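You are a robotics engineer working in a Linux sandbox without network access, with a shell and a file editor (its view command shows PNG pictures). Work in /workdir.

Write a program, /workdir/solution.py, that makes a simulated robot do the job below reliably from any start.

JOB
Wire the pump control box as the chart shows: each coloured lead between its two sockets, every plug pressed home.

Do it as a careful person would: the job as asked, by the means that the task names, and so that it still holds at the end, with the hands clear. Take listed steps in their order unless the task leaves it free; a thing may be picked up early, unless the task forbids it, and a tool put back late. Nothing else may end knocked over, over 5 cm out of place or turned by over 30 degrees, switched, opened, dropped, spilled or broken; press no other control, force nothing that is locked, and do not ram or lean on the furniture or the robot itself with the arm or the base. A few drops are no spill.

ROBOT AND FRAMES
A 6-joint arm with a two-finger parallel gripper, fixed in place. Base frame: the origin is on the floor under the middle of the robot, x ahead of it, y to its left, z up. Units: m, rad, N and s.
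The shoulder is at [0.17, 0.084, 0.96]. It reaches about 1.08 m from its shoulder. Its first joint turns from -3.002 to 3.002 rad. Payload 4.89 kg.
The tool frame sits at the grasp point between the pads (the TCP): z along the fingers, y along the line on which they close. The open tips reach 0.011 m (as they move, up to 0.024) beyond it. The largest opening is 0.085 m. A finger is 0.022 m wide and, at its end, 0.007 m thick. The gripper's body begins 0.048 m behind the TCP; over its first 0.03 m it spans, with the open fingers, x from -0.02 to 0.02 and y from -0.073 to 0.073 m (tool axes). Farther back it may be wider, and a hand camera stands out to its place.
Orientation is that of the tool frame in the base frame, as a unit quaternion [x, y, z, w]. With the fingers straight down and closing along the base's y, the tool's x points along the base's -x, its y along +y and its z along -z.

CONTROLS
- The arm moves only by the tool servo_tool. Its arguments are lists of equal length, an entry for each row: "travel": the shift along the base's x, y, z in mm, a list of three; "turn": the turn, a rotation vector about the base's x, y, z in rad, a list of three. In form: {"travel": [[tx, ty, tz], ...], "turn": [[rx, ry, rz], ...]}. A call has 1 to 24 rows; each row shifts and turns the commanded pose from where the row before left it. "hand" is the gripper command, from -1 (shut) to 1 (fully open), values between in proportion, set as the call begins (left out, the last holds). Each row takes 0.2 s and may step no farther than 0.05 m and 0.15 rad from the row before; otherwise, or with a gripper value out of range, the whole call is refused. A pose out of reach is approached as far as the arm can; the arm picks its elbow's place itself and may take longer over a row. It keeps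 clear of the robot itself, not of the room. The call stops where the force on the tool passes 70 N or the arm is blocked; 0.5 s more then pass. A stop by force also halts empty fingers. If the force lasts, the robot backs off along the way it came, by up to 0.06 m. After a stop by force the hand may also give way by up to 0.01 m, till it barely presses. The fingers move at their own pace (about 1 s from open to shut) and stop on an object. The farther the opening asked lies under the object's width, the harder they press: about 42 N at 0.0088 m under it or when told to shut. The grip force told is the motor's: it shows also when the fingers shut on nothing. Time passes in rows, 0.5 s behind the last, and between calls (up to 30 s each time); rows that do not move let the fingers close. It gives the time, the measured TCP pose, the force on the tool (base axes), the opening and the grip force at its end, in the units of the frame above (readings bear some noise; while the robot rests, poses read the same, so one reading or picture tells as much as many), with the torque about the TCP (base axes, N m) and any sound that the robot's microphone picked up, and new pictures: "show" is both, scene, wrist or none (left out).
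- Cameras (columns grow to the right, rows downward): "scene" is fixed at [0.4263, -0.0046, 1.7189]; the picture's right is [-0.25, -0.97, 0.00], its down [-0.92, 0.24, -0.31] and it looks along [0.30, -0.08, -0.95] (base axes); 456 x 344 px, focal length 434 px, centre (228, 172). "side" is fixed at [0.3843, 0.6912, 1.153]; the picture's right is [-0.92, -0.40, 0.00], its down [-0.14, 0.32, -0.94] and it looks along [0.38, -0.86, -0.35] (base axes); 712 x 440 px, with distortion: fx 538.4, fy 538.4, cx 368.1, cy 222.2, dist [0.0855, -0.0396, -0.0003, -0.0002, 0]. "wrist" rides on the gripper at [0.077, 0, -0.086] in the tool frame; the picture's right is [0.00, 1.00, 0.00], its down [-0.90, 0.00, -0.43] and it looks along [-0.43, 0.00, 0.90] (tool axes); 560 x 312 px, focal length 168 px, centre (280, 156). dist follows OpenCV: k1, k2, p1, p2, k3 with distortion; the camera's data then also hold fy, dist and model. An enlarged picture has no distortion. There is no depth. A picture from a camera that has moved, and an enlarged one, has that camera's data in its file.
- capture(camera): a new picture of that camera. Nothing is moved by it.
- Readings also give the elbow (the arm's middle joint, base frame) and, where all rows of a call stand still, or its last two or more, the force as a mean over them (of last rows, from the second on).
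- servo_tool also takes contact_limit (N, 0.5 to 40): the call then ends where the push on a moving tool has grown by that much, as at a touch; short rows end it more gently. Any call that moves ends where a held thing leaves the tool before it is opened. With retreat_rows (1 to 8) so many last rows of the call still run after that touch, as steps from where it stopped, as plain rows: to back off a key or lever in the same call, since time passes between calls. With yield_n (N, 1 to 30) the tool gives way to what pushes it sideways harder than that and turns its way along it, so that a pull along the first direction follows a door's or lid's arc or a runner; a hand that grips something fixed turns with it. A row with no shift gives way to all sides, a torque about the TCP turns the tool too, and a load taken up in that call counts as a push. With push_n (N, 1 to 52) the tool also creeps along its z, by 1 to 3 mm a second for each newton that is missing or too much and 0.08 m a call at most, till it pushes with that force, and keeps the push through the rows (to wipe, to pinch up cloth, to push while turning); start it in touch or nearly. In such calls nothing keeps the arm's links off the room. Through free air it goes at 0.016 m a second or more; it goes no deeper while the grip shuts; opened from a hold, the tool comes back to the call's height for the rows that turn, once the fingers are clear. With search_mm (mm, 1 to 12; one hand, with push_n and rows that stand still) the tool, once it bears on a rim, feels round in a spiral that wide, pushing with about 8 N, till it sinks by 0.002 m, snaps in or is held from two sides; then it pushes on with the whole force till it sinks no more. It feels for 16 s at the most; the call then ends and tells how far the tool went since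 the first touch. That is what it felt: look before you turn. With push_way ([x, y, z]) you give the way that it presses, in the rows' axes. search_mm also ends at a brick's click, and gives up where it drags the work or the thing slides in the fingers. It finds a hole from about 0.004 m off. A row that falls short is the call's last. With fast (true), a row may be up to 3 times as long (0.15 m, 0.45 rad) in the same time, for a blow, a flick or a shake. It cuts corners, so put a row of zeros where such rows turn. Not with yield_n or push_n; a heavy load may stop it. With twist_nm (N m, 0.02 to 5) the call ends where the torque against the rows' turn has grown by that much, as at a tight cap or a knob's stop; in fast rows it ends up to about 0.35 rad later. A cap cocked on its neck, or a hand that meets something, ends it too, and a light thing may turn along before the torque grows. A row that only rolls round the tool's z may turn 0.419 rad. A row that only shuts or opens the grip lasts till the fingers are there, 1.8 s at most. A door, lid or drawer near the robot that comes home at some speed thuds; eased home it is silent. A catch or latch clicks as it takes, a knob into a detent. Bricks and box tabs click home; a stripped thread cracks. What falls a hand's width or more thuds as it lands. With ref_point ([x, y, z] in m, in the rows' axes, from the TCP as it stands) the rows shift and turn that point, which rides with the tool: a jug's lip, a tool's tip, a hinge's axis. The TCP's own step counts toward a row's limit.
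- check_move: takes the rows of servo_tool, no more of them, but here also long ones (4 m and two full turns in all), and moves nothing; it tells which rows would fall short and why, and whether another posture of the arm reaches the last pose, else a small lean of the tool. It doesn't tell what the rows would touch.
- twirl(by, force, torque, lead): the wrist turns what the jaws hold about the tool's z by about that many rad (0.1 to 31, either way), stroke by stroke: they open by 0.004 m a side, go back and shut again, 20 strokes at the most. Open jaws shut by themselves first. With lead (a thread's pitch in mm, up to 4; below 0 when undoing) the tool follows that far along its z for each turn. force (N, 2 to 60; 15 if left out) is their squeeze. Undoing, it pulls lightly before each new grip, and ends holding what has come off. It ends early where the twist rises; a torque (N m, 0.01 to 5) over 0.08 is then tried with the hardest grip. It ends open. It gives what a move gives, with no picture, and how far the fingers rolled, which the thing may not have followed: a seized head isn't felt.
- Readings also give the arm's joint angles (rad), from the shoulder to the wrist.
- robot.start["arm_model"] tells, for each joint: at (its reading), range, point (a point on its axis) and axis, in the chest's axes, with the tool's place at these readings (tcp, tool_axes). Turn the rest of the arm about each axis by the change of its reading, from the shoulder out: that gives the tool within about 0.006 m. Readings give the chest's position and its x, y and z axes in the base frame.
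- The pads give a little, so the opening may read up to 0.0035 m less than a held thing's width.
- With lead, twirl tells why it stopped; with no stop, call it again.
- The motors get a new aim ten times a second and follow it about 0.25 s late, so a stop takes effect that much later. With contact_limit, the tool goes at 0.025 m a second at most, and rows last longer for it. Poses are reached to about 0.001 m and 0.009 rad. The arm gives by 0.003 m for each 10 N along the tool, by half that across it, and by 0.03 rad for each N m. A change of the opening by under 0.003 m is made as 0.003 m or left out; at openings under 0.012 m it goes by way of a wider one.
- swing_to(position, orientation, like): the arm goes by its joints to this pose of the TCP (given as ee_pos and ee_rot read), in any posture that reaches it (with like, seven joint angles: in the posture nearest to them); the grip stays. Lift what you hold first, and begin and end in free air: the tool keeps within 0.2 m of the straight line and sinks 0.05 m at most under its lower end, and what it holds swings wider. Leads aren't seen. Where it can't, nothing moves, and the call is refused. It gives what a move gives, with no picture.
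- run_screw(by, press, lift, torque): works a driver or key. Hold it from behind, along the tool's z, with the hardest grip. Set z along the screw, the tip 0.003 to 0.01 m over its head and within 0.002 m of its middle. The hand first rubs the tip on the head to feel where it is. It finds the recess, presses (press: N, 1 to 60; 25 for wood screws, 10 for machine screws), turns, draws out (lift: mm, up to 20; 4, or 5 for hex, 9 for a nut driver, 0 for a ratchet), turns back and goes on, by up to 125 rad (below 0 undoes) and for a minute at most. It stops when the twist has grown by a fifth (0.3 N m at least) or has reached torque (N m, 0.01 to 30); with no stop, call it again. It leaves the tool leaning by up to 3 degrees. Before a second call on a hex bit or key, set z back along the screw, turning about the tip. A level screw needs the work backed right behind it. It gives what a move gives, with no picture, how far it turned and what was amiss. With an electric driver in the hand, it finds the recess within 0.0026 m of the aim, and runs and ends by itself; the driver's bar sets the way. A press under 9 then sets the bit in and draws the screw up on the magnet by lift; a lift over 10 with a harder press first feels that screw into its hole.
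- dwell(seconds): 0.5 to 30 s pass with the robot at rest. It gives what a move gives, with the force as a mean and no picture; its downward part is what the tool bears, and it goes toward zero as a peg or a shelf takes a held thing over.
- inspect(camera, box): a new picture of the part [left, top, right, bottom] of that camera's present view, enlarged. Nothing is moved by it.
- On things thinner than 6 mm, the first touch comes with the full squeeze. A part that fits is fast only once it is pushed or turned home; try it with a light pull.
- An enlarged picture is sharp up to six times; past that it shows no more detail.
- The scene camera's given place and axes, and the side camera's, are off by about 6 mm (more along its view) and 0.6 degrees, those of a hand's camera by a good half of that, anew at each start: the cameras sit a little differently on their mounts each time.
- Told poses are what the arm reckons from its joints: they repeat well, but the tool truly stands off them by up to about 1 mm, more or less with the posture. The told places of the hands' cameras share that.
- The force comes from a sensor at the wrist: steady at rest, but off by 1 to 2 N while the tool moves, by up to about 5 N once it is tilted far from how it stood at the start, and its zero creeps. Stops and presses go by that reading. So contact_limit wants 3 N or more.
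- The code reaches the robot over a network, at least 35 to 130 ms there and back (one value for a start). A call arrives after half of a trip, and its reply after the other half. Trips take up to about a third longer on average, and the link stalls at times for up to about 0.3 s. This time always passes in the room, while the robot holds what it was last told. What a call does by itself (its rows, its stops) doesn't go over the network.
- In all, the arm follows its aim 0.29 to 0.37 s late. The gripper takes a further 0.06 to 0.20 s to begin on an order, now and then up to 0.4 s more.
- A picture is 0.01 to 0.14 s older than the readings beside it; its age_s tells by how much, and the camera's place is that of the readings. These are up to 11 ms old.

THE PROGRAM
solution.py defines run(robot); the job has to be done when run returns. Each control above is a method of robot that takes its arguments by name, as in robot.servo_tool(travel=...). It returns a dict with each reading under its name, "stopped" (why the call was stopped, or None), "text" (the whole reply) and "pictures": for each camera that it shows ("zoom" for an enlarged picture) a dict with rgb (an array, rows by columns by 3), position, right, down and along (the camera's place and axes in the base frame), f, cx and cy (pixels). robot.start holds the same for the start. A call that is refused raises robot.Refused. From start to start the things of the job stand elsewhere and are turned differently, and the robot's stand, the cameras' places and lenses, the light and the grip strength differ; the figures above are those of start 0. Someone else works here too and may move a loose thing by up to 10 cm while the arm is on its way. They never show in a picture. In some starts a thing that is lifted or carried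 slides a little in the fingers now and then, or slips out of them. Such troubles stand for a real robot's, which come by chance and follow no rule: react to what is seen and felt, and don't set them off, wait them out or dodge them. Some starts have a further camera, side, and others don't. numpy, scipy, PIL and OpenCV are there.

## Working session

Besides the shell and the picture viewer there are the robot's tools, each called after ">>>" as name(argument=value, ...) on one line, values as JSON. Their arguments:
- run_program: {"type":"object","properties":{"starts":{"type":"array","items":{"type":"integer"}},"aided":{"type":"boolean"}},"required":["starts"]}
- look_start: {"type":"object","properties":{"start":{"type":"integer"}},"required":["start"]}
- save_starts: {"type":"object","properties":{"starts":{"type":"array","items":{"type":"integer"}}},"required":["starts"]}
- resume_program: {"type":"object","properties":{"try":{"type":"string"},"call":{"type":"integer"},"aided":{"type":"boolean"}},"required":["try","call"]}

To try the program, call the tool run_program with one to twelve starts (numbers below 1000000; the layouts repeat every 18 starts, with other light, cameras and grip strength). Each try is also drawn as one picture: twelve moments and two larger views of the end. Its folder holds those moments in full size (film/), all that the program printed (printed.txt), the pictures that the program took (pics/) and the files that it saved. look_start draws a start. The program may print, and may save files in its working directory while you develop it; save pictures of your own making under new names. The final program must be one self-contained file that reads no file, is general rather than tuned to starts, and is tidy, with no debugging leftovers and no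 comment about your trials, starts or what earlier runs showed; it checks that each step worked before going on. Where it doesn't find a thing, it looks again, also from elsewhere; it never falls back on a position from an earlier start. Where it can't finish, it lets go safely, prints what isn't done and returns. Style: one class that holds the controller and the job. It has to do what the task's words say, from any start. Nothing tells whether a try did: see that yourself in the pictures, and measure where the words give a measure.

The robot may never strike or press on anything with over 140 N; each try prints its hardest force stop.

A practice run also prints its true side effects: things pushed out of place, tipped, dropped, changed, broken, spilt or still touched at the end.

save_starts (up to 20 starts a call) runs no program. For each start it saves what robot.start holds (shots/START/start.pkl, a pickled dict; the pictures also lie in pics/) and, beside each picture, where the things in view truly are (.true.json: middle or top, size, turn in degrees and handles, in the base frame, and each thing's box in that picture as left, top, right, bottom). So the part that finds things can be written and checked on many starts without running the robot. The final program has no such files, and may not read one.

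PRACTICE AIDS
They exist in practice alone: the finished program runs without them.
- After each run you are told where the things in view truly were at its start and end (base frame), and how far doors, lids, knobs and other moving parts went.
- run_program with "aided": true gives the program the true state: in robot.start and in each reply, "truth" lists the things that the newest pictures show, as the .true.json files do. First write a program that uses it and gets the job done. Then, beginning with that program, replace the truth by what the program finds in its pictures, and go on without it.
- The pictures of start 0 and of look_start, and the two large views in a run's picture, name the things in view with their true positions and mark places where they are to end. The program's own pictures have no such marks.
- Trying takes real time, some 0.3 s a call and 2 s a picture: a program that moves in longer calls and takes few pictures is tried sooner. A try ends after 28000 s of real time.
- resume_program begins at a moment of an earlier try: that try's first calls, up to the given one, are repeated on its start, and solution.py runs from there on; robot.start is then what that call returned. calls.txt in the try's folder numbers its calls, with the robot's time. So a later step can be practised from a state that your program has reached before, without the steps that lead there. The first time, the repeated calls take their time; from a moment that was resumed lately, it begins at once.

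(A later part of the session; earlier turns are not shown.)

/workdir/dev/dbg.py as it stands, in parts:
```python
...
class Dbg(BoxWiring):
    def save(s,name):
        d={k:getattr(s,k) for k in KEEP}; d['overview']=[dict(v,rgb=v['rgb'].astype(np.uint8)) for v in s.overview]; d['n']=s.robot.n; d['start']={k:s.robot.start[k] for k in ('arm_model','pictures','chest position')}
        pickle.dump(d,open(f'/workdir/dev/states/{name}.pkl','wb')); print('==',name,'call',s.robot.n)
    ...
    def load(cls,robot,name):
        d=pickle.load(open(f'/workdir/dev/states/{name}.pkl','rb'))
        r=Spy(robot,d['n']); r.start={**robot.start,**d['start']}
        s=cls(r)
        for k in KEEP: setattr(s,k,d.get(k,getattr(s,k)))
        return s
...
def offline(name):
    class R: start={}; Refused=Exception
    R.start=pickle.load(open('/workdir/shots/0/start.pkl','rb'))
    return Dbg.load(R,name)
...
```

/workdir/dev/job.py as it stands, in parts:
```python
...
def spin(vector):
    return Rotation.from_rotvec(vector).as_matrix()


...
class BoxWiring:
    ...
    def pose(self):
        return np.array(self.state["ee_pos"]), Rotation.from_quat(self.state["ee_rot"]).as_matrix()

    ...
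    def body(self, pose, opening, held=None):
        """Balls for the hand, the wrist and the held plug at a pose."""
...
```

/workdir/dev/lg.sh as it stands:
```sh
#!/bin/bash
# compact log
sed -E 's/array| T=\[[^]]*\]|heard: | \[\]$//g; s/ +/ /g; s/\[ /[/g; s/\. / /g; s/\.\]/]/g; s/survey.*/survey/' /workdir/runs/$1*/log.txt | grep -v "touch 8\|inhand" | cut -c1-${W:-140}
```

>>> run_program(starts=[3,6,11,14])

```text
start 3: the program ran to its end; ended at 1107 s after 630 calls; force stops 0; side effects: none; picture: runs/032_start3/film.png
truly, at the start (base frame, m): brown lead middle [0.802, 0.291, 0.743]; brown plug middle [0.815, 0.229, 0.746], turned -8.0 degrees; brown plug middle [0.773, 0.234, 0.746], turned -8.0 degrees; red lead middle [0.769, 0.226, 0.743]; red plug middle [0.763, 0.163, 0.746], turned -25.0 degrees; red plug middle [0.725, 0.181, 0.746], turned -25.0 degrees; blue lead middle [0.631, 0.26, 0.743]; blue plug middle [0.653, 0.198, 0.746], turned 1.0 degrees; blue plug middle [0.611, 0.197, 0.746], turned 1.0 degrees; green lead middle [0.497, 0.25, 0.742]; green plug middle [0.517, 0.157, 0.746], turned -1.0 degrees; green plug middle [0.475, 0.157, 0.746], turned -1.0 degrees; black lead middle [0.859, -0.291, 0.743]; black plug middle [0.848, -0.228, 0.746], turned 29.0 degrees; black plug middle [0.811, -0.248, 0.746], turned 29.0 degrees; orange lead middle [0.719, -0.298, 0.743]
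truly, at the end (base frame, m): brown lead middle [0.728, 0.07, 0.854]; brown plug middle [0.723, 0.042, 0.794], turned -158.0 degrees; brown plug middle [0.721, 0.096, 0.794], turned -157.0 degrees; red lead middle [0.728, -0.019, 0.854]; red plug middle [0.723, -0.044, 0.794], turned -134.0 degrees; red plug middle [0.723, 0.004, 0.794], turned -157.0 degrees; blue lead middle [0.658, 0.059, 0.855]; blue plug middle [0.643, 0.026, 0.794], turned 179.0 degrees; blue plug middle [0.665, 0.096, 0.794], turned 172.0 degrees; green lead middle [0.624, -0.021, 0.831]; green plug middle [0.602, -0.136, 0.794], turned -59.0 degrees; green plug middle [0.609, 0.096, 0.794], turned 128.0 degrees; black lead middle [0.721, -0.104, 0.853]; black plug middle [0.728, -0.136, 0.794], turned -161.0 degrees; black plug middle [0.723, -0.082, 0.794], turned -52.0 degrees; orange lead middle [0.673, -0.094, 0.856]
looks 24 surveys 2 presses 30 laid 2 take-fails 0 no-partner 1 freed 1 again 0 pops 1 servo 8 travel 0
#629 CHECK True  All leads are wired as the chart shows.

start 6: the program ran to its end; ended at 1261 s after 665 calls; force stops 0; side effects: none; picture: runs/032_start6/film.png
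truly, at the start (base frame, m): brown lead middle [0.795, 0.319, 0.743]; brown plug middle [0.844, 0.277, 0.746], turned 31.0 degrees; brown plug middle [0.808, 0.256, 0.746], turned 31.0 degrees; red lead middle [0.714, 0.311, 0.743]; red plug middle [0.754, 0.261, 0.746], turned 19.0 degrees; red plug middle [0.714, 0.248, 0.746], turned 19.0 degrees; blue lead middle [0.66, 0.354, 0.743]; blue plug middle [0.673, 0.29, 0.746], turned -7.0 degrees; blue plug middle [0.631, 0.294, 0.746], turned -7.0 degrees; green lead middle [0.511, 0.281, 0.742]; green plug middle [0.557, 0.197, 0.746], turned 16.0 degrees; green plug middle [0.517, 0.186, 0.746], turned 16.0 degrees; black lead middle [0.853, -0.238, 0.743]; black plug middle [0.833, -0.178, 0.746], turned 38.0 degrees; black plug middle [0.8, -0.203, 0.746], turned 38.0 degrees; orange lead middle [0.739, -0.241, 0.743]
truly, at the end (base frame, m): brown lead middle [0.78, 0.12, 0.854]; brown plug middle [0.774, 0.092, 0.794], turned -154.0 degrees; brown plug middle [0.772, 0.146, 0.794], turned -157.0 degrees; red lead middle [0.777, 0.031, 0.854]; red plug middle [0.773, 0.006, 0.794], turned -141.0 degrees; red plug middle [0.773, 0.054, 0.794], turned -157.0 degrees; blue lead middle [0.693, 0.109, 0.85]; blue plug middle [0.693, 0.076, 0.794], turned -109.0 degrees; blue plug middle [0.716, 0.146, 0.794], turned -157.0 degrees; green lead middle [0.674, 0.028, 0.831]; green plug middle [0.652, -0.086, 0.794], turned -73.0 degrees; green plug middle [0.659, 0.146, 0.794], turned 113.0 degrees; black lead middle [0.766, -0.057, 0.851]; black plug middle [0.773, -0.032, 0.794], turned 14.0 degrees; black plug middle [0.778, -0.086, 0.794], turned -44.0 degrees; orange lead middle [0.73, -0.04, 0.853]
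looks 25 surveys 1 presses 34 laid 5 take-fails 1 no-partner 1 freed 1 again 0 pops 1 servo 9 travel 0
#664 CHECK True  All leads are wired as the chart shows.

start 11: the program ran to its end; ended at 1499 s after 824 calls; force stops 0; side effects: none; picture: runs/032_start11/film.png
truly, at the start (base frame, m): brown lead middle [0.801, 0.403, 0.743]; brown plug middle [0.801, 0.34, 0.746], turned -19.0 degrees; brown plug middle [0.762, 0.353, 0.746], turned -19.0 degrees; red lead middle [0.7, 0.335, 0.743]; red plug middle [0.715, 0.274, 0.746], turned -6.0 degrees; red plug middle [0.673, 0.278, 0.746], turned -6.0 degrees; blue lead middle [0.6, 0.359, 0.743]; blue plug middle [0.62, 0.296, 0.746], turned -1.0 degrees; blue plug middle [0.578, 0.297, 0.746], turned -1.0 degrees; green lead middle [0.508, 0.286, 0.742]; green plug middle [0.51, 0.19, 0.746], turned -11.0 degrees; green plug middle [0.469, 0.199, 0.746], turned -11.0 degrees; black lead middle [0.802, -0.132, 0.743]; black plug middle [0.788, -0.07, 0.746], turned 32.0 degrees; black plug middle [0.752, -0.093, 0.746], turned 33.0 degrees; orange lead middle [0.639, -0.188, 0.743]
truly, at the end (base frame, m): brown lead middle [0.727, 0.17, 0.854]; brown plug middle [0.723, 0.142, 0.794], turned -135.0 degrees; brown plug middle [0.721, 0.196, 0.794], turned -157.0 degrees; red lead middle [0.732, 0.081, 0.853]; red plug middle [0.723, 0.056, 0.794], turned -154.0 degrees; red plug middle [0.723, 0.104, 0.794], turned -158.0 degrees; blue lead middle [0.659, 0.16, 0.855]; blue plug middle [0.643, 0.126, 0.794], turned -176.0 degrees; blue plug middle [0.665, 0.196, 0.794], turned 173.0 degrees; green lead middle [0.587, 0.076, 0.823]; green plug middle [0.609, 0.196, 0.794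], turned 175.0 degrees; green plug middle [0.602, -0.036, 0.794], turned 8.0 degrees; black lead middle [0.739, -0.008, 0.85]; black plug middle [0.723, 0.018, 0.794], turned 23.0 degrees; black plug middle [0.728, -0.036, 0.794], turned 67.0 degrees; orange lead middle [0.678, 0.008, 0.853]
looks 39 surveys 2 presses 41 laid 3 take-fails 3 no-partner 0 freed 1 again 0 pops 1 servo 13 travel 1
#823 CHECK True  All leads are wired as the chart shows.

start 14: the program ran to its end; ended at 1828 s after 989 calls; force stops 0; side effects: none; picture: runs/032_start14/film.png
truly, at the start (base frame, m): brown lead middle [1.003, 0.281, 0.743]; brown plug middle [1.018, 0.219, 0.746], turned -6.0 degrees; brown plug middle [0.977, 0.223, 0.746], turned -6.0 degrees; red lead middle [0.808, 0.319, 0.743]; red plug middle [0.816, 0.256, 0.746], turned -12.0 degrees; red plug middle [0.775, 0.264, 0.746], turned -12.0 degrees; blue lead middle [0.602, 0.196, 0.743]; blue plug middle [0.605, 0.13, 0.746], turned -16.0 degrees; blue plug middle [0.564, 0.141, 0.746], turned -16.0 degrees; green lead middle [0.729, 0.299, 0.742]; green plug middle [0.727, 0.204, 0.746], turned -14.0 degrees; green plug middle [0.687, 0.214, 0.746], turned -14.0 degrees; black lead middle [0.893, -0.216, 0.743]; black plug middle [0.878, -0.154, 0.746], turned 33.0 degrees; black plug middle [0.843, -0.177, 0.746], turned 33.0 degrees; orange lead middle [0.746, -0.214, 0.743]
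truly, at the end (base frame, m): brown lead middle [0.828, 0.118, 0.854]; brown plug middle [0.824, 0.092, 0.794], turned -157.0 degrees; brown plug middle [0.821, 0.146, 0.794], turned -157.0 degrees; red lead middle [0.825, 0.028, 0.854]; red plug middle [0.823, 0.006, 0.794], turned -157.0 degrees; red plug middle [0.823, 0.054, 0.794], turned -159.0 degrees; blue lead middle [0.761, 0.108, 0.855]; blue plug middle [0.743, 0.076, 0.794], turned -177.0 degrees; blue plug middle [0.766, 0.145, 0.794], turned 172.0 degrees; green lead middle [0.688, 0.025, 0.821]; green plug middle [0.709, 0.145, 0.794], turned 173.0 degrees; green plug middle [0.702, -0.086, 0.794], turned 8.0 degrees; black lead middle [0.829, -0.06, 0.852]; black plug middle [0.823, -0.032, 0.794], turned 23.0 degrees; black plug middle [0.828, -0.086, 0.794], turned 68.0 degrees; orange lead middle [0.771, -0.044, 0.856]
looks 58 surveys 5 presses 70 laid 7 take-fails 2 no-partner 0 freed 0 again 0 pops 0 servo 19 travel 0
#988 CHECK True  All leads are wired as the chart shows.
```

```bash
cd /workdir; W=120 dev/lg.sh 032_start14 | sed -n '1,400p' | grep -v "^ beside" | awk '/^== /{print; next} {print}' | head -215
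```

```text
#21 survey
== 032_start14_black call 21
#25 look black [98 -194 -36] (70, 50) ['1.01 (68 -196 -36|0.54 -0.84 0.00)', '1.01 (103 -174 -36|0.54 -0.84 0.00)']
#31 take True [68 -196 -36] 75 33 6.3 0.012
#35 servo err 26.3 t=62.9 at=[60 -280 -35.4] F=[0.5, -0.6, 1.5] open=0.012 stop=TOUCH
#37 put down t=66.8 at=[31.8 -327.3 11.6] F=[0.5, -0.2, 0.2] open=0.0248 stop=None
#37 laid (60 -280 -36|-0.50 -0.87 0.00) 1.0
#41 look black [54 -290 -36] (70, 50) ['1.05 (60 -282 -36|-0.57 -0.82 0.00)', '1.04 (114 -372 -36|-0.98 -0.18 0.00)']
#46 take True [60 -282 -36] 35 -35 5.9 0.012
#51 partner (([16., 28., -31]), ([-0.13, 0.17, 0.98]))
 ASKEW 17 0
 seat motor COM 30 spot [54 -60 0]
#58 press 22 113.0 [62.4 -114.3 2.7] 17.9
#59 press 30 115.3 [61.8 -114.9 -7.5] 29.3
#68 servo err 32.4 t=133.0 at=[61.9 -279.8 -20.8] F=[1.4, -2.0, 5.5] open=0.012 stop=TOUCH
#70 put down t=137.4 at=[23.1 -345 6.9] F=[0.1, -1.7, 0.7] open=0.0248 stop=None
#70 laid (60 -280 -36|-0.50 -0.87 0.00) 1.0
#75 look black [54 -290 -36] (70, 50) ['1.04 (138 -317 -36|-0.71 -0.71 0.00)', '0.99 (66 -283 -30|-0.45 -0.84 -0.30)']
#80 take True [138 -317 -36] 35 -45 5.8 0.012
#85 partner (([-1., -37., -28]), ([-0.11, 0.01, 0.99]))
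 seat overload OUT 0 spot [57 -117 0]
#92 press 22 185.0 [53.7 -60.9 0.8] 19.7 ['snap']
#101 look black [57 -117 22] (22, 13) ['0.68 (116 -72 -21|0.49 -0.21 0.84)']
#105 look black [57 -117 22] (62, 45) ['0.92 (46 -111 8|0.73 0.05 0.68)']
#112 take False [46 -111 8] 35 -10 0.0248
#116 look black [54 -110 16] (22, 13) ['0.90 (38 -110 6|0.92 0.20 0.34)']
#123 take False [38 -110 6] 45 12 0.0248
#127 look black [49 -108 10] (22, 13) ['0.70 (35 -110 6|0.97 0.23 0.09)']
#131 look black [49 -108 10] (62, 45) ['0.66 (35 -111 6|0.96 0.26 0.13)']
#140 survey
#144 look black [15 -24 6] (70, 55) ['0.83 (35 -111 5|0.94 0.28 0.17)']
#148 look black [15 -24 6] (38, 26) ['0.74 (16 -92 16|1.00 0.03 0.01)']
#152 look black [-100 130 6] (70, 55) ['0.45 (-106 138 7|-0.31 -0.18 0.93)']
#156 look black [-100 130 6] (38, 26) ['0.64 (-95 140 -10|-0.61 -0.71 0.35)']
#160 look black [14 54 6] (70, 55) ['0.69 (101 98 -19|-0.45 -0.54 0.71)']
#164 look black [14 54 6] (38, 26) ['0.53 (12 77 3|-0.70 0.39 -0.59)']
#168 look black [112 125 -36] (70, 50) ['0.65 (96 140 -11|-0.53 -0.09 0.85)']
#174 take True [35 -111 5] 60 16 5.1 0.0129
 seat motor COM 30 spot [49.2 -107.6 9.8]
#179 press 22 330.9 [59.5 -115.9 8.6] 20.6
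#180 press 30 333.4 [59.8 -116.1 -3.7] 21.1
#183 servo err 2.0 t=336.2 at=[58.4 -116.3 14.5] F=[1.1, -2.2, 1.1] open=0.0 stop=stopped in row 1: the held thing left 
#185 put down t=340.2 at=[4.6 -146.8 58.8] F=[1.1, -2.1, 0.8] open=0.0248 stop=None
#189 look black [58 -116 12] (22, 13) ['0.80 (64 -129 5|0.79 0.46 0.40)']
#193 look black [58 -116 12] (62, 45) ['0.83 (63 -129 7|0.83 0.46 0.32)']
#202 survey
#206 look black [78 -124 6] (70, 55) ['0.81 (65 -129 5|0.75 0.46 0.48)']
#210 look black [78 -124 6] (38, 26) ['0.58 (30 -107 27|1.00 0.02 -0.01)']
#214 look black [14 22 6] (70, 55) ['0.65 (1 77 26|-0.47 -0.34 0.81)']
#218 look black [14 22 6] (38, 26) ['0.60 (30 -11 -11|-0.66 -0.58 0.47)']
#222 look black [14 -56 6] (70, 55) ['0.66 (66 -130 3|0.62 0.48 0.62)']
#226 look black [14 -56 6] (38, 26) ['0.52 (2 -18 12|0.71 -0.53 -0.47)']
#232 take True [63 -129 7] 45 29 6.0 0.012
 ASKEW 0 3
 seat motor COM 0 spot [49.2 -107.6 9.8]
#237 press 22 432.6 [59.5 -116.2 7.6] 20.6
#238 press 30 434.9 [60.1 -116.2 -2 ] 24.0
#244 servo err 71.0 t=443.7 at=[66.4 -128.3 -3 ] F=[-0.3, 0.0, 0.9] open=0.012 stop=TOUCH
#246 put down t=447.6 at=[109.5 -99.4 55.4] F=[-0.9, 0.4, -0.6] open=0.0248 stop=None
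#250 look black [73 -124 11] (22, 13) ['0.61 (131 -80 -25|0.69 0.01 0.72)']
#254 look black [73 -124 11] (62, 45) ['0.80 (56 -122 5|0.85 0.30 0.44)']
#263 survey
#267 look black [68 -121 6] (70, 55) ['0.85 (56 -123 6|0.85 0.31 0.42)']
#273 take True [56 -123 6] 35 -3 6.1 0.0124
 seat motor COM 0 spot [49.2 -107.6 9.8]
#278 press 22 511.1 [61.3 -117.1 1.4] 15.4
#279 press 30 513.4 [61.6 -116.9 -3.2] 30.9
#285 servo err 79.4 t=521.5 at=[56.8 -123 9 ] F=[-1.4, -0.1, 0.1] open=0.012 stop=TOUCH
#287 put down t=524.9 at=[75.5 -91 60.8] F=[-1.4, 0.2, -0.6] open=0.0248 stop=None
#291 look black [66 -119 11] (22, 13) ['0.61 (141 -76 -25|0.24 -0.12 0.97)']
#295 look black [66 -119 11] (62, 45) ['0.79 (57 -119 5|0.88 0.28 0.37)']
#304 survey
#308 look black [15 -24 6] (70, 55) ['0.57 (22 -12 -4|0.01 -1.00 -0.03)']
#312 look black [15 -24 6] (38, 26) ['0.58 (22 -25 -6|-0.18 -0.97 0.15)']
#316 look black [113 126 -36] (70, 50) ['0.64 (96 141 -12|-0.49 -0.09 0.87)']
#320 look black [-99 130 6] (70, 55) ['0.51 (-90 114 -22|-0.25 0.51 0.82)']
#324 look black [-99 130 6] (38, 26) ['0.57 (-104 136 -4|-0.68 -0.34 0.65)']
#330 take True [57 -119 5] 45 17 5.5 0.012
 seat motor COM 0 spot [49.2 -107.6 9.8]
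#335 press 22 607.5 [59 -114.6 -0.9] 20.3 ['snap']
#344 rise True bla:0.2/0.2 bla:0.2/-0.0
DONE black True 618.0
== 032_start14_red call 344
#348 look red [18 232 -36] (70, 50) ['1.06 (2 223 -36|0.20 0.98 0.00)', '1.05 (43 215 -36|0.20 0.98 0.00)']
#353 take True [2 223 -36] 45 -11 6.0 0.012
#358 partner (([2., -29., -27]), ([0.19, -0.26, 0.95]))
 ASKEW 10 0
 seat switch OUT 0 spot [54 -27 0]
#365 press 22 661.1 [56.4 24 6.5] 20.0
#366 press 30 663.4 [57 24.4 -5 ] 24.3
#374 servo err 30.3 t=680.6 at=[99.9 199.9 -27.7] F=[0.0, -1.8, -0.5] open=0.012 stop=TOUCH
#376 put down t=684.5 at=[63.9 262.1 7.8] F=[0.2, -1.8, -0.5] open=0.0248 stop=None
#376 laid (100 200 -36|-0.50 0.86 0.00) -1.0
#380 look red [94 210 -36] (70, 50) ['1.05 (160 266 -36|-0.85 0.53 0.00)', '1.04 (99 207 -36|-0.52 0.85 0.00)']
#385 take True [160 266 -36] 35 58 5.9 0.012
#391 partner (([3., 32., -29]), ([-0.05, 0.15, 0.99]))
 seat overload IN 0 spot [54 27 0]
#398 press 22 732.4 [53.4 -23.1 -1 ] 21.1 ['snap']
#407 look red [54 27 22] (22, 13) ['1.00 (51 24 9|0.29 -0.04 0.96)']
#412 take True [51 24 9] 35 3 5.7 0.0129
 seat switch OUT 0 spot [54 27 0]
#417 press 22 762.1 [53.7 25 -0.8] 20.9 ['snap']
#426 rise True red:0.4/0.1 red:0.4/-0.0
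DONE red True 772.7
== 032_start14_brown call 426
#430 look brown [219 192 -36] (70, 50) ['1.06 (204 183 -36|0.09 1.00 0.00)', '1.05 (246 179 -36|0.10 1.00 0.00)']
#435 take True [204 183 -36] 90 -5 1.9 0.0124
#439 servo err 28.8 t=803.7 at=[120.2 199.6 -35.3] F=[0.1, -0.3, 1.2] open=0.0124 stop=TOUCH
#441 put down t=807.6 at=[112.1 213.1 31.3] F=[-0.3, 0.0, 0.5] open=0.0253 stop=None
#441 laid (120 200 -36|-0.50 0.86 0.00) -1.0
#445 look brown [114 210 -36] (70, 50) ['1.06 (172 293 -36|-0.99 0.16 0.00)', '1.05 (120 201 -36|-0.59 0.81 0.00)']
#450 take True [120 201 -36] 35 36 5.8 0.012
#455 partner (([8., -29., -24]), ([-0.3 , -0.11, 0.95]))
 ASKEW 24 0
 seat mains L 0 spot [54 60 0]
#462 press 22 854.5 [55.8 115.6 -1.5] 14.6
#463 press 30 856.8 [56.9 115.5 -8.5] 29.5
#471 servo err 121.7 t=876.4 at=[85.8 305.1 79.3] F=[0.5, -3.2, -0.4] open=0.012 stop=stopped in row 3: the arm was bloc
#472 servo err 131.2 t=879.0 at=[87.5 306.9 81.6] F=[0.2, -2.6, 0.0] open=0.012 stop=stopped in row 1: the arm was block
#474 put down t=883.3 at=[20.2 343.3 106.5] F=[0.0, -3.5, 0.1] open=0.0248 stop=None ['hardest press of base, trunk or a
#474 laid (100 240 -36|-0.87 0.50 0.00) -1.0
#479 look brown [90 246 -36] (70, 50) ['1.06 (135 265 -36|-0.97 0.24 0.00)', '1.04 (147 301 -36|-0.95 0.30 0.00)']
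#484 take True [147 301 -36] 35 72 5.5 0.012
#490 partner (([8., 31., -29]), ([-0.18, 0.16, 0.97]))
 seat switch IN 0 spot [54 117 0]
#497 press 22 934.0 [53.6 62.9 -1 ] 20.7 ['snap']
#506 look brown [54 117 22] (22, 13) ['1.00 (49 128 9|0.12 -0.28 0.95)']
#511 take True [49 128 9] 35 3 5.9 0.012
 seat mains L 0 spot [54 117 0]
#516 press 22 964.8 [52.6 117 3.1] 21.0
#517 press 30 967.1 [53.5 117.1 -2.3] 27.3
#523 servo err 74.0 t=974.7 at=[49 127.8 2.8] F=[0.5, -1.3, 2.0] open=0.012 stop=TOUCH ['hardest press of base, trunk or
#525 put down t=978.5 at=[1.7 98.7 53.4] F=[0.6, -0.9, 0.5] open=0.0248 stop=None ['hardest press of base, trunk or arm 
#529 look brown [50 124 20] (22, 13) ['1.00 (48 125 9|0.10 -0.20 0.98)']
#534 take True [48 125 9] 35 -3 5.3 0.012
 ASKEW -10 0
 seat mains L 0 spot [54 117 0]
#539 press 22 1000.7 [51.4 116.4 8.6] 21.7
#546 press 22 1010.2 [55.3 115.3 8.3] 21.2
#553 press 22 1020.1 [46.8 116.8 5.5] 21.2
#559 servo err 80.1 t=1027.3 at=[47 125 8.9] F=[0.7, -1.7, 2.1] open=0.012 stop=TOUCH ['hardest press of base, trunk or 
#561 put down t=1031.1 at=[-3.8 110.3 60.2] F=[0.7, -1.4, 0.6] open=0.0248 stop=None ['hardest press of base, trunk or a
#565 look brown [49 123 21] (22, 13) ['1.00 (49 125 9|0.09 -0.18 0.98)']
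#570 take True [49 125 9] 35 -3 5.6 0.012
 seat mains L 0 spot [54 117 0]
#575 press 22 1053.8 [51.7 117.3 -0.5] 20.2 ['snap']
#584 rise True bro:0.0/-0.2 bro:0.1/-0.2
DONE brown True 1065.3
== 032_start14_orange call 584
#588 look orange [-20 -180 -36] (70, 50) ['1.02 (8 -171 -36|-0.13 -0.99 0.00)', '1.02 (-34 -165 -36|-0.14 -0.99 0.00)']
#593 take True [-34 -165 -36] 35 -8 5.3 0.012
#598 partner (([36., 28., -53]), ([0.01, 0.04, 1 ]))
 seat motor START 75 spot [-21 -48 0]
#605 press 22 1112.8 [16.8 -116 -0.1] 19.0 ['snap']
#613 look orange [-21 -48 22] (22, 13) ['0.99 (-22 -59 9|0.25 -0.06 0.97)']
#618 take True [-22 -59 9] 35 -3 6.2 0.012
 ASKEW 17 -2
 seat capacitor C 0 spot [-21 -48 0]
#623 press 22 1141.9 [-23.8 -45.4 4.8] 21.9
#624 press 30 1144.2 [-23.5 -45.4 -3.4] 28.3
#630 servo err 73.3 t=1150.9 at=[-19.6 -59.1 -0.9] F=[0.4, -1.2, 1.6] open=0.012 stop=TOUCH ['hardest press of base, tru
#632 put down t=1154.8 at=[-66.7 -61.3 56.2] F=[0.6, -1.0, 0.4] open=0.0248 stop=None ['hardest press of base, trunk or 
#636 look orange [-18 -60 21] (22, 13) ['1.00 (-21 -59 9|0.34 0.02 0.94)']
#641 take True [-21 -59 9] 35 3 5.9 0.0129
 seat capacitor C 0 spot [-21 -48 0]
#646 press 22 1178.2 [-26.7 -45.2 -0.8] 20.2 ['snap']
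#655 rise True ora:0.8/-0.1 ora:0.6/-0.1
DONE orange True 1188.8
== 032_start14_blue call 655
#659 look blue [-191 108 -36] (70, 50) ['1.06 (-209 99 -36|0.26 0.96 0.00)', '1.06 (-169 88 -36|0.27 0.96 0.00)']
#664 take True [-209 99 -36] 35 -15 5.6 0.012
#669 partner (([10., -30., -31]), ([-0.13, -0.16, 0.98]))
 seat mains N -30 spot [-24 48 0]
#676 press 22 1233.2 [-4.1 116.3 -1.2] 20.8 ['snap']
#685 look blue [-24 48 22] (22, 13) ['0.99 (-22 51 8|0.15 0.24 0.96)']
#690 take True [-22 51 8] 35 -3 5.7 0.0129
 ASKEW 0 -4
 seat capacitor A 0 spot [-24 48 0]
#695 press 22 1261.8 [-25.8 46.3 5.2] 18.7
#696 press 30 1264.2 [-25.4 45.7 -3.7] 30.6
#702 servo err 70.0 t=1271.5 at=[-25.2 52.7 -1.9] F=[1.2, -1.6, 1.8] open=0.0129 stop=TOUCH ['hardest press of base, tru
#704 put down t=1275.4 at=[-70.9 77 49.7] F=[0.3, -1.4, 0.3] open=0.0244 stop=None ['hardest press of base, trunk or arm
#708 look blue [-21 54 20] (22, 13) ['1.00 (-21 54 9|0.09 0.12 0.99)']
#713 take True [-21 54 9] 35 2 5.5 0.0129
 seat capacitor A 0 spot [-24 48 0]
#718 press 22 1296.4 [-26.2 46.6 -2.4] 18.1 ['snap']
#726 rise True blu:0.2/-0.2 blu:0.0/-0.5
DONE blue True 1306.4
== 032_start14_purple call 726
#730 look purple [-130 -246 -36] (70, 50) ['1.06 (-148 -240 -36|0.42 -0.91 0.00)', '1.06 (-111 -222 -36|0.42 -0.91 0.00)
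#735 take True [-148 -240 -36] 35 25 6.0 0.012
#740 partner (([46., 19., -106]), ([0.18, -0.13, 0.97]))
 seat motor MAIN 90 spot [-177 -69 -42]
#747 press 22 1355.3 [-25 -116.4 -0.3] 20.1 ['snap']
#755 look purple [-177 -69 -20] (70, 50) ['1.00 (-143 -69 -34|0.63 0.25 0.74)']
#760 take True [-143 -69 -34] 35 -16 5.7 0.0129
 ASKEW 20 2
 seat capacitor B 0 spot [-177 -69 -42]
#765 press 22 1384.8 [-23.1 -0.4 -3.5] 13.0
#766 press 30 1387.2 [-23.8 -0.9 -8.3] 30.1
#772 servo err 52.3 t=1394.8 at=[-137.7 -69.5 -24 ] F=[-0.9, 0.4, -0.8] open=0.012 stop=TOUCH ['hardest press of base, t
#774 put down t=1398.7 at=[-129.7 -20.7 36.4] F=[-0.8, -0.6, -0.5] open=0.0248 stop=None ['hardest press of base, trunk 
#778 look purple [-136 -66 -25] (70, 50) ['1.00 (-138 -68 -28|0.65 0.32 0.69)']
#783 take True [-138 -68 -28] 35 -24 5.7 0.012
 seat capacitor B 0 spot [-177 -69 -42]
#788 press 22 1421.8 [-23.6 -0 2.9] 19.1
#789 press 30 1424.1 [-23.4 0.1 -3.3] 31.0
#795 servo err 58.9 t=1431.7 at=[-138.3 -68.6 -12.4] F=[-1.3, 0.0, -0.3] open=0.012 stop=TOUCH ['hardest press of base, 
#797 put down t=1435.4 at=[-120.5 -15.6 40.2] F=[-1.3, -0.4, -0.9] open=0.0248 stop=None ['hardest press of base, trunk 
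#801 look purple [-131 -65 -20] (70, 50) ['1.00 (-139 -77 -29|0.61 0.33 0.72)']
#806 take True [-139 -77 -29] 35 -21 5.9 0.012
 seat capacitor B 0 spot [-177 -69 -42]
#811 press 22 1459.6 [-26.2 0.7 -0.9] 21.5 ['snap']
#820 rise True pur:0.7/-0.3 pur:0.8/-0.0
DONE purple True 1470.2
```

```bash
cd /workdir; grep -n "^#47[124]" runs/032_start14/log.txt | cut -c1-520; sed -n '466,476p' runs/032_start14/calls.txt; grep -l "blocked" runs/*/log.txt; grep -l "hardest press" runs/*/log.txt; ls runs/032_start14 | head; ls runs/032_start14/film
```

```text
129:#471    servo err 121.7 t=876.4 at=[ 85.8 305.1  79.3] F=[0.5, -3.2, -0.4] T=[0.13, -0.02, 0.4] open=0.012 stop=stopped in row 3: the arm was blocked (forearm on something outside);  ['the forearm leant on something, up to 135 N', 'hardest press of base, trunk or arm so far: 130 N', 'stops so far: 1']
130:#472    servo err 131.2 t=879.0 at=[ 87.5 306.9  81.6] F=[0.2, -2.6, 0.0] T=[0.15, 0.02, 0.36] open=0.012 stop=stopped in row 1: the arm was blocked (forearm on something outside);  ['the forearm leant on something, up to 113 N', 'hardest press of base, trunk or arm so far: 130 N', 'stops so far: 2']
131:#474 put down t=883.3 at=[ 20.2 343.3 106.5] F=[0.0, -3.5, 0.1] T=[0.17, 0.0, 0.46] open=0.0248 stop=None ['hardest press of base, trunk or arm so far: 130 N', 'stops so far: 2']
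132:#474  laid (100 240 -36|-0.87 0.50 0.00) -1.0
466 859.6 s servo_tool
467 860.6 s servo_tool
468 867.6 s servo_tool
469 873.4 s servo_tool
470 874.5 s servo_tool
471 876.4 s servo_tool
472 879.0 s servo_tool
473 880.8 s servo_tool
474 883.3 s servo_tool
475 889.2 s servo_tool
476 890.5 s servo_tool
runs/032_start14/log.txt
runs/032_start14/log.txt
calls.txt
film
film.png
log.txt
pics
printed.txt
solution.py
v101.pkl
v103.pkl
v105.pkl
00_0s.png
01_59s.png
02_113s.png
03_185s.png
04_289s.png
05_451s.png
06_635s.png
07_834s.png
08_1029s.png
09_1267s.png
10_1566s.png
11_1828s.png
```

View /workdir/runs/032_start14/film.png

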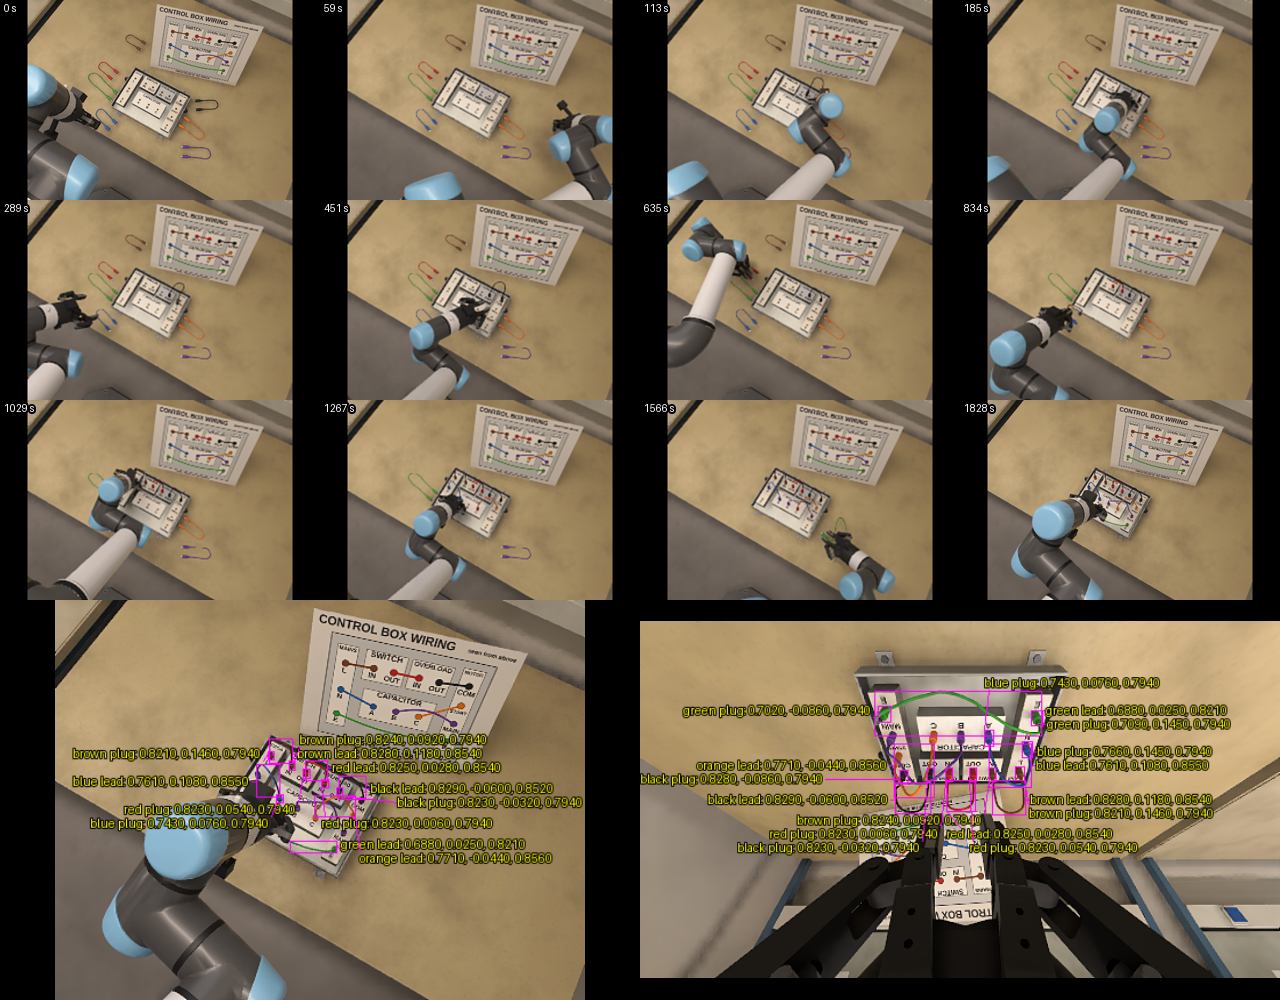

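```bash
cd /workdir; cat > solution.py <<'E'
def run(robot):
    print(robot.start['text'])
    for c in ('scene','side','wrist'):
        try: robot.capture(camera=c)
        except Exception as e: print(e)
E
```

```text
(no output)
```

>>> resume_program(try="032_start14", call=471)

```text
start 14: the program ran to its end; ended at 877 s after 3 calls; force stops 0; side effects: cb brown lead b is still touched; picture: runs/033_start14/film.png
truly, at the start (base frame, m): brown lead middle [1.003, 0.281, 0.743]; brown plug middle [1.018, 0.219, 0.746], turned -6.0 degrees; brown plug middle [0.977, 0.223, 0.746], turned -6.0 degrees; red lead middle [0.808, 0.319, 0.743]; red plug middle [0.816, 0.256, 0.746], turned -12.0 degrees; red plug middle [0.775, 0.264, 0.746], turned -12.0 degrees; blue lead middle [0.602, 0.196, 0.743]; blue plug middle [0.605, 0.13, 0.746], turned -16.0 degrees; blue plug middle [0.564, 0.141, 0.746], turned -16.0 degrees; green lead middle [0.729, 0.299, 0.742]; green plug middle [0.727, 0.204, 0.746], turned -14.0 degrees; green plug middle [0.687, 0.214, 0.746], turned -14.0 degrees; black lead middle [0.893, -0.216, 0.743]; black plug middle [0.878, -0.154, 0.746], turned 33.0 degrees; black plug middle [0.843, -0.177, 0.746], turned 33.0 degrees; orange lead middle [0.746, -0.214, 0.743]
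truly, at the end (base frame, m): brown lead middle [0.84, 0.354, 0.778]; brown plug middle [0.909, 0.336, 0.748], turned 58.0 degrees; brown plug middle [0.842, 0.342, 0.861], turned 128.0 degrees; red lead middle [0.825, 0.028, 0.854]; red plug middle [0.823, 0.006, 0.794], turned -157.0 degrees; red plug middle [0.823, 0.054, 0.794], turned -159.0 degrees; blue lead middle [0.602, 0.196, 0.743]; blue plug middle [0.605, 0.13, 0.746], turned -16.0 degrees; blue plug middle [0.564, 0.141, 0.746], turned -16.0 degrees; green lead middle [0.729, 0.299, 0.742]; green plug middle [0.727, 0.204, 0.746], turned -14.0 degrees; green plug middle [0.687, 0.214, 0.746], turned -14.0 degrees; black lead middle [0.829, -0.06, 0.852]; black plug middle [0.823, -0.032, 0.794], turned 23.0 degrees; black plug middle [0.828, -0.086, 0.794], turned 68.0 degrees; orange lead middle [0.746, -0.214, 0.743]
clock: 876.4
ee_pos: [0.8267, 0.3503, 0.8699]
ee_rot: [0.739, -0.205, 0.624, 0.151]
wrist_force: [0.5, -3.2, -0.4]
wrist_torque: [0.13, -0.02, 0.4]
opening: 0.012
grip_force: 29.9
joint angles: [0.51, 1.253, 0.0, 1.096, 3.59, 2.564, -2.831]
elbow: [0.4091, 0.2032, 1.0931]
joints allow a turn about the tool's z of: [5.76, -0.175]
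the forearm leant on something, up to 135 N
chest position: [0.0, -0.0001, 0.96]
chest axes: [[1.0, 0.0, 0.0], [0.0, 1.0, 0.0], [0.0, 0.0, 1.0]]
hardest press of base, trunk or arm so far: 130 N
stops so far: 1
stopped in row 3: the arm was blocked (forearm on something outside); the commanded pose is now the measured one
```

```bash
cd /workdir; ls runs/033_start14/pics | tail; python3 - <<'E'
import pickle,numpy as np
np.set_printoptions(precision=4,suppress=True)
s=pickle.load(open('/workdir/shots/0/start.pkl','rb'))
m=s['arm_model']
for k in m: print(k,np.array(m[k]) if not isinstance(m[k],str) else m[k])
E
```

```text
524_scene.json
524_scene.png
525_side.json
525_side.png
526_wrist.json
526_wrist.png
at [-0.9187 -0.0984  0.      1.8593  1.7596  1.5696 -0.918 ]
range [[-2.9671  2.9671]
 [-1.6581  1.9548]
 [ 0.      0.    ]
 [ 0.0349  2.8623]
 [-1.1519  4.7648]
 [-2.9671  2.9671]
 [-3.0543  3.0543]]
point [[ 0.06    0.      0.    ]
 [ 0.1697  0.0837  0.    ]
 [ 0.1697  0.0837  0.    ]
 [ 0.0402  0.0374  0.4229]
 [ 0.2738 -0.2685  0.3489]
 [ 0.3748 -0.1914  0.3489]
 [ 0.4355 -0.2707  0.2488]]
axis [[ 0.      0.      1.    ]
 [ 0.7948  0.6069  0.    ]
 [ 0.      0.      0.    ]
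 [ 0.7948  0.6069  0.    ]
 [-0.7948 -0.6069  0.    ]
 [-0.6069  0.7948  0.0012]
 [ 0.0003  0.0017 -1.    ]]
slides [False False False False False False False]
tcp [ 0.4355 -0.2705  0.1067]
tool_axes [[-1.      0.0007 -0.0003]
 [ 0.0007  1.      0.0017]
 [ 0.0003  0.0017 -1.    ]]
```

View /workdir/runs/033_start14/film.png

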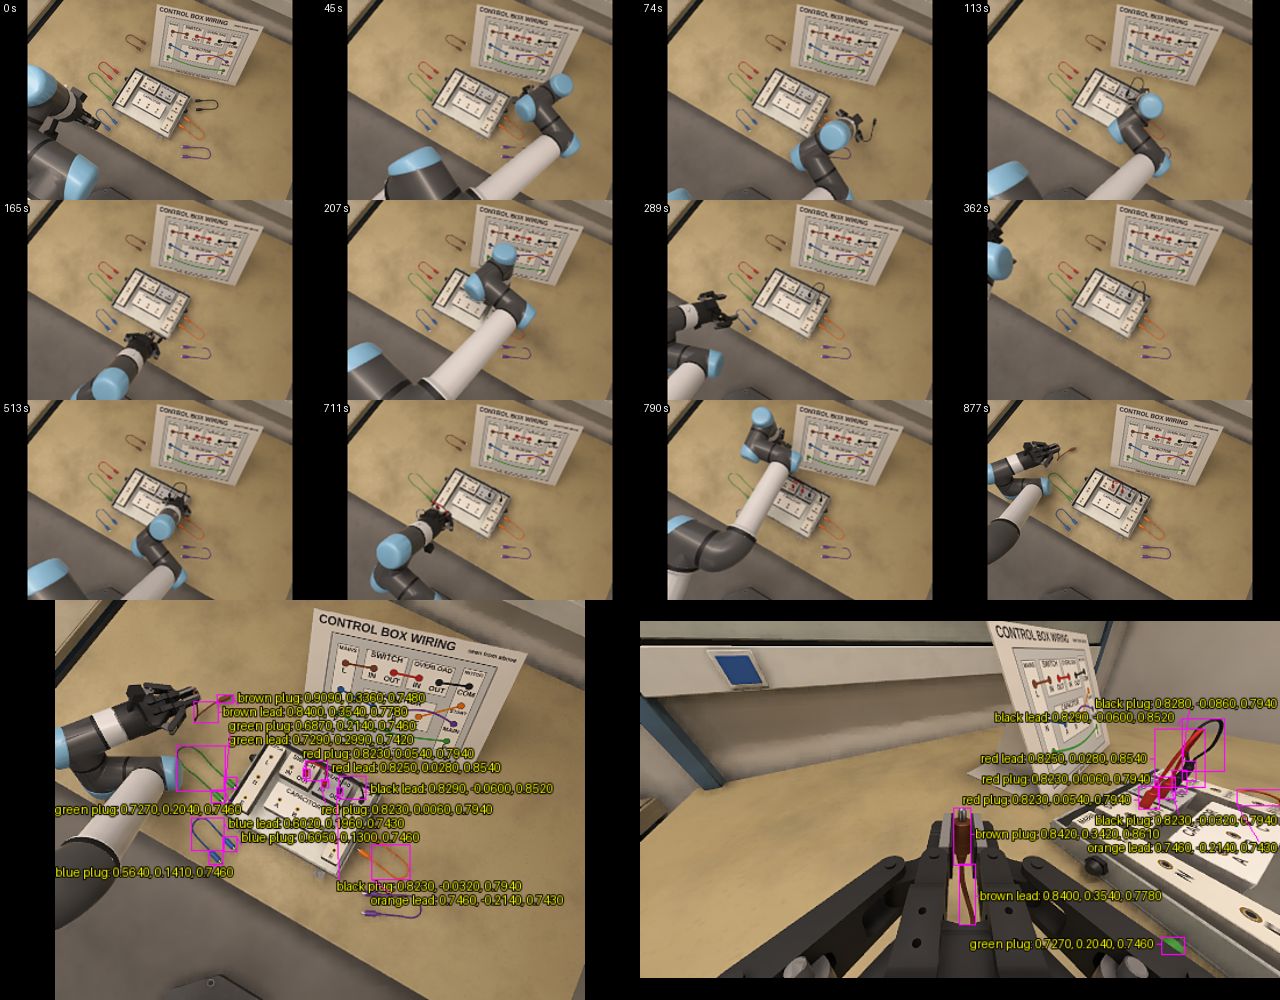

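```bash
cd /workdir; cat > /tmp/t.py <<'E'
import sys; sys.path.insert(0,'/workdir/dev')
from dbg import *
s=offline('032_start14_brown')
s.state=dict(ee_pos=[0.8267,0.3503,0.8699],ee_rot=[0.739,-0.205,0.624,0.151],opening=0.012)
print(s.bench, s.body(s.pose,0.012)[-3:], s.pose[1][:,2])
# lowest wrist over all recorded pictures
import glob
rows=[]
for f in glob.glob('runs/03[02]_*/v*.pkl'):
    v=pickle.load(open(f,'rb')); b=s.body(v['pose'],0.012)[-3:]; rows.append(((b[:,2]-b[:,3]).min()-0.74,f))
rows.sort(); print(len(rows)); print(*[(round(a*1000),b) for a,b in rows[:12]],sep='\n')
E
python3 /tmp/t.py
```

```text
0.7403894580142057 [[0.6186 0.4662 0.9125 0.062 ]
 [0.5904 0.4504 0.8178 0.062 ]
 [0.6559 0.3336 0.8178 0.062 ]] [ 0.8601 -0.4789 -0.1759]
1485
(61, 'runs/032_start14/v481.pkl')
(62, 'runs/030_start15/v307.pkl')
(62, 'runs/032_start6/v542.pkl')
(72, 'runs/032_start14/v382.pkl')
(75, 'runs/030_start23/v186.pkl')
(91, 'runs/032_start14/v127.pkl')
(93, 'runs/032_start3/v256.pkl')
(93, 'runs/032_start14/v189.pkl')
(99, 'runs/030_start9/v52.pkl')
(99, 'runs/032_start3/v302.pkl')
(100, 'runs/032_start6/v379.pkl')
(100, 'runs/032_start14/v447.pkl')
```

```bash
cd /workdir; cat > /tmp/t.py <<'E'
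import sys; sys.path.insert(0,'/workdir/dev')
from dbg import *
d=pickle.load(open('dev/states/032_start14_brown.pkl','rb')); m=d['start']['arm_model']
q=np.array([0.51, 1.253, 0.0, 1.096, 3.59, 2.564, -2.831])
P=np.vstack([m['point'],m['tcp']]); A=np.array(m['axis'],float)
for i in range(7):
    R=spin(A[i]*(q[i]-m['at'][i])); P[i+1:]=P[i]+(P[i+1:]-P[i])@R.T; A[i+1:]=A[i+1:]@R.T
print(P+d['start']['chest position']); print(A); print(d['box'])
s=offline('032_start14_brown'); print(s.shoulder,s.upper_arm,s.forearm,s.wrist_offset,s.wrist_link,s.hand_length)
E
python3 /tmp/t.py; python3 -c "
from PIL import Image
a=Image.open('/workdir/runs/033_start14/pics/524_scene.png').resize((912,688),Image.LANCZOS); b=Image.open('/workdir/runs/033_start14/pics/525_side.png'); b=b.resize((int(b.width*1.28),int(b.height*1.28)),Image.LANCZOS)
c=Image.new('RGB',(912,688+b.height)); c.paste(a,(0,0)); c.paste(b,(0,688)); c.save('/workdir/dev/m1.png')"
```

```text
[[ 0.06   -0.0001  0.96  ]
 [-0.0074  0.1203  0.96  ]
 [-0.0074  0.1203  0.96  ]
 [ 0.409   0.203   1.0929]
 [ 0.6526  0.3393  0.8176]
 [ 0.5906  0.4502  0.8176]
 [ 0.7049  0.4181  0.8945]
 [ 0.827   0.3502  0.8694]]
[[ 0.      0.      1.    ]
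 [-0.4881  0.8728  0.    ]
 [ 0.      0.      0.    ]
 [-0.4881  0.8728  0.    ]
 [ 0.4881 -0.8728  0.    ]
 [-0.2826 -0.1581 -0.9461]
 [ 0.8598 -0.4791 -0.1768]]
[ 0.7698  0.0288  0.7824 -0.0053]
[ 0.06   -0.0001  0.96  ] 0.42504641171824986 0.39208136390765425 0.13395184 0.10000383999999993 0.24199964
```

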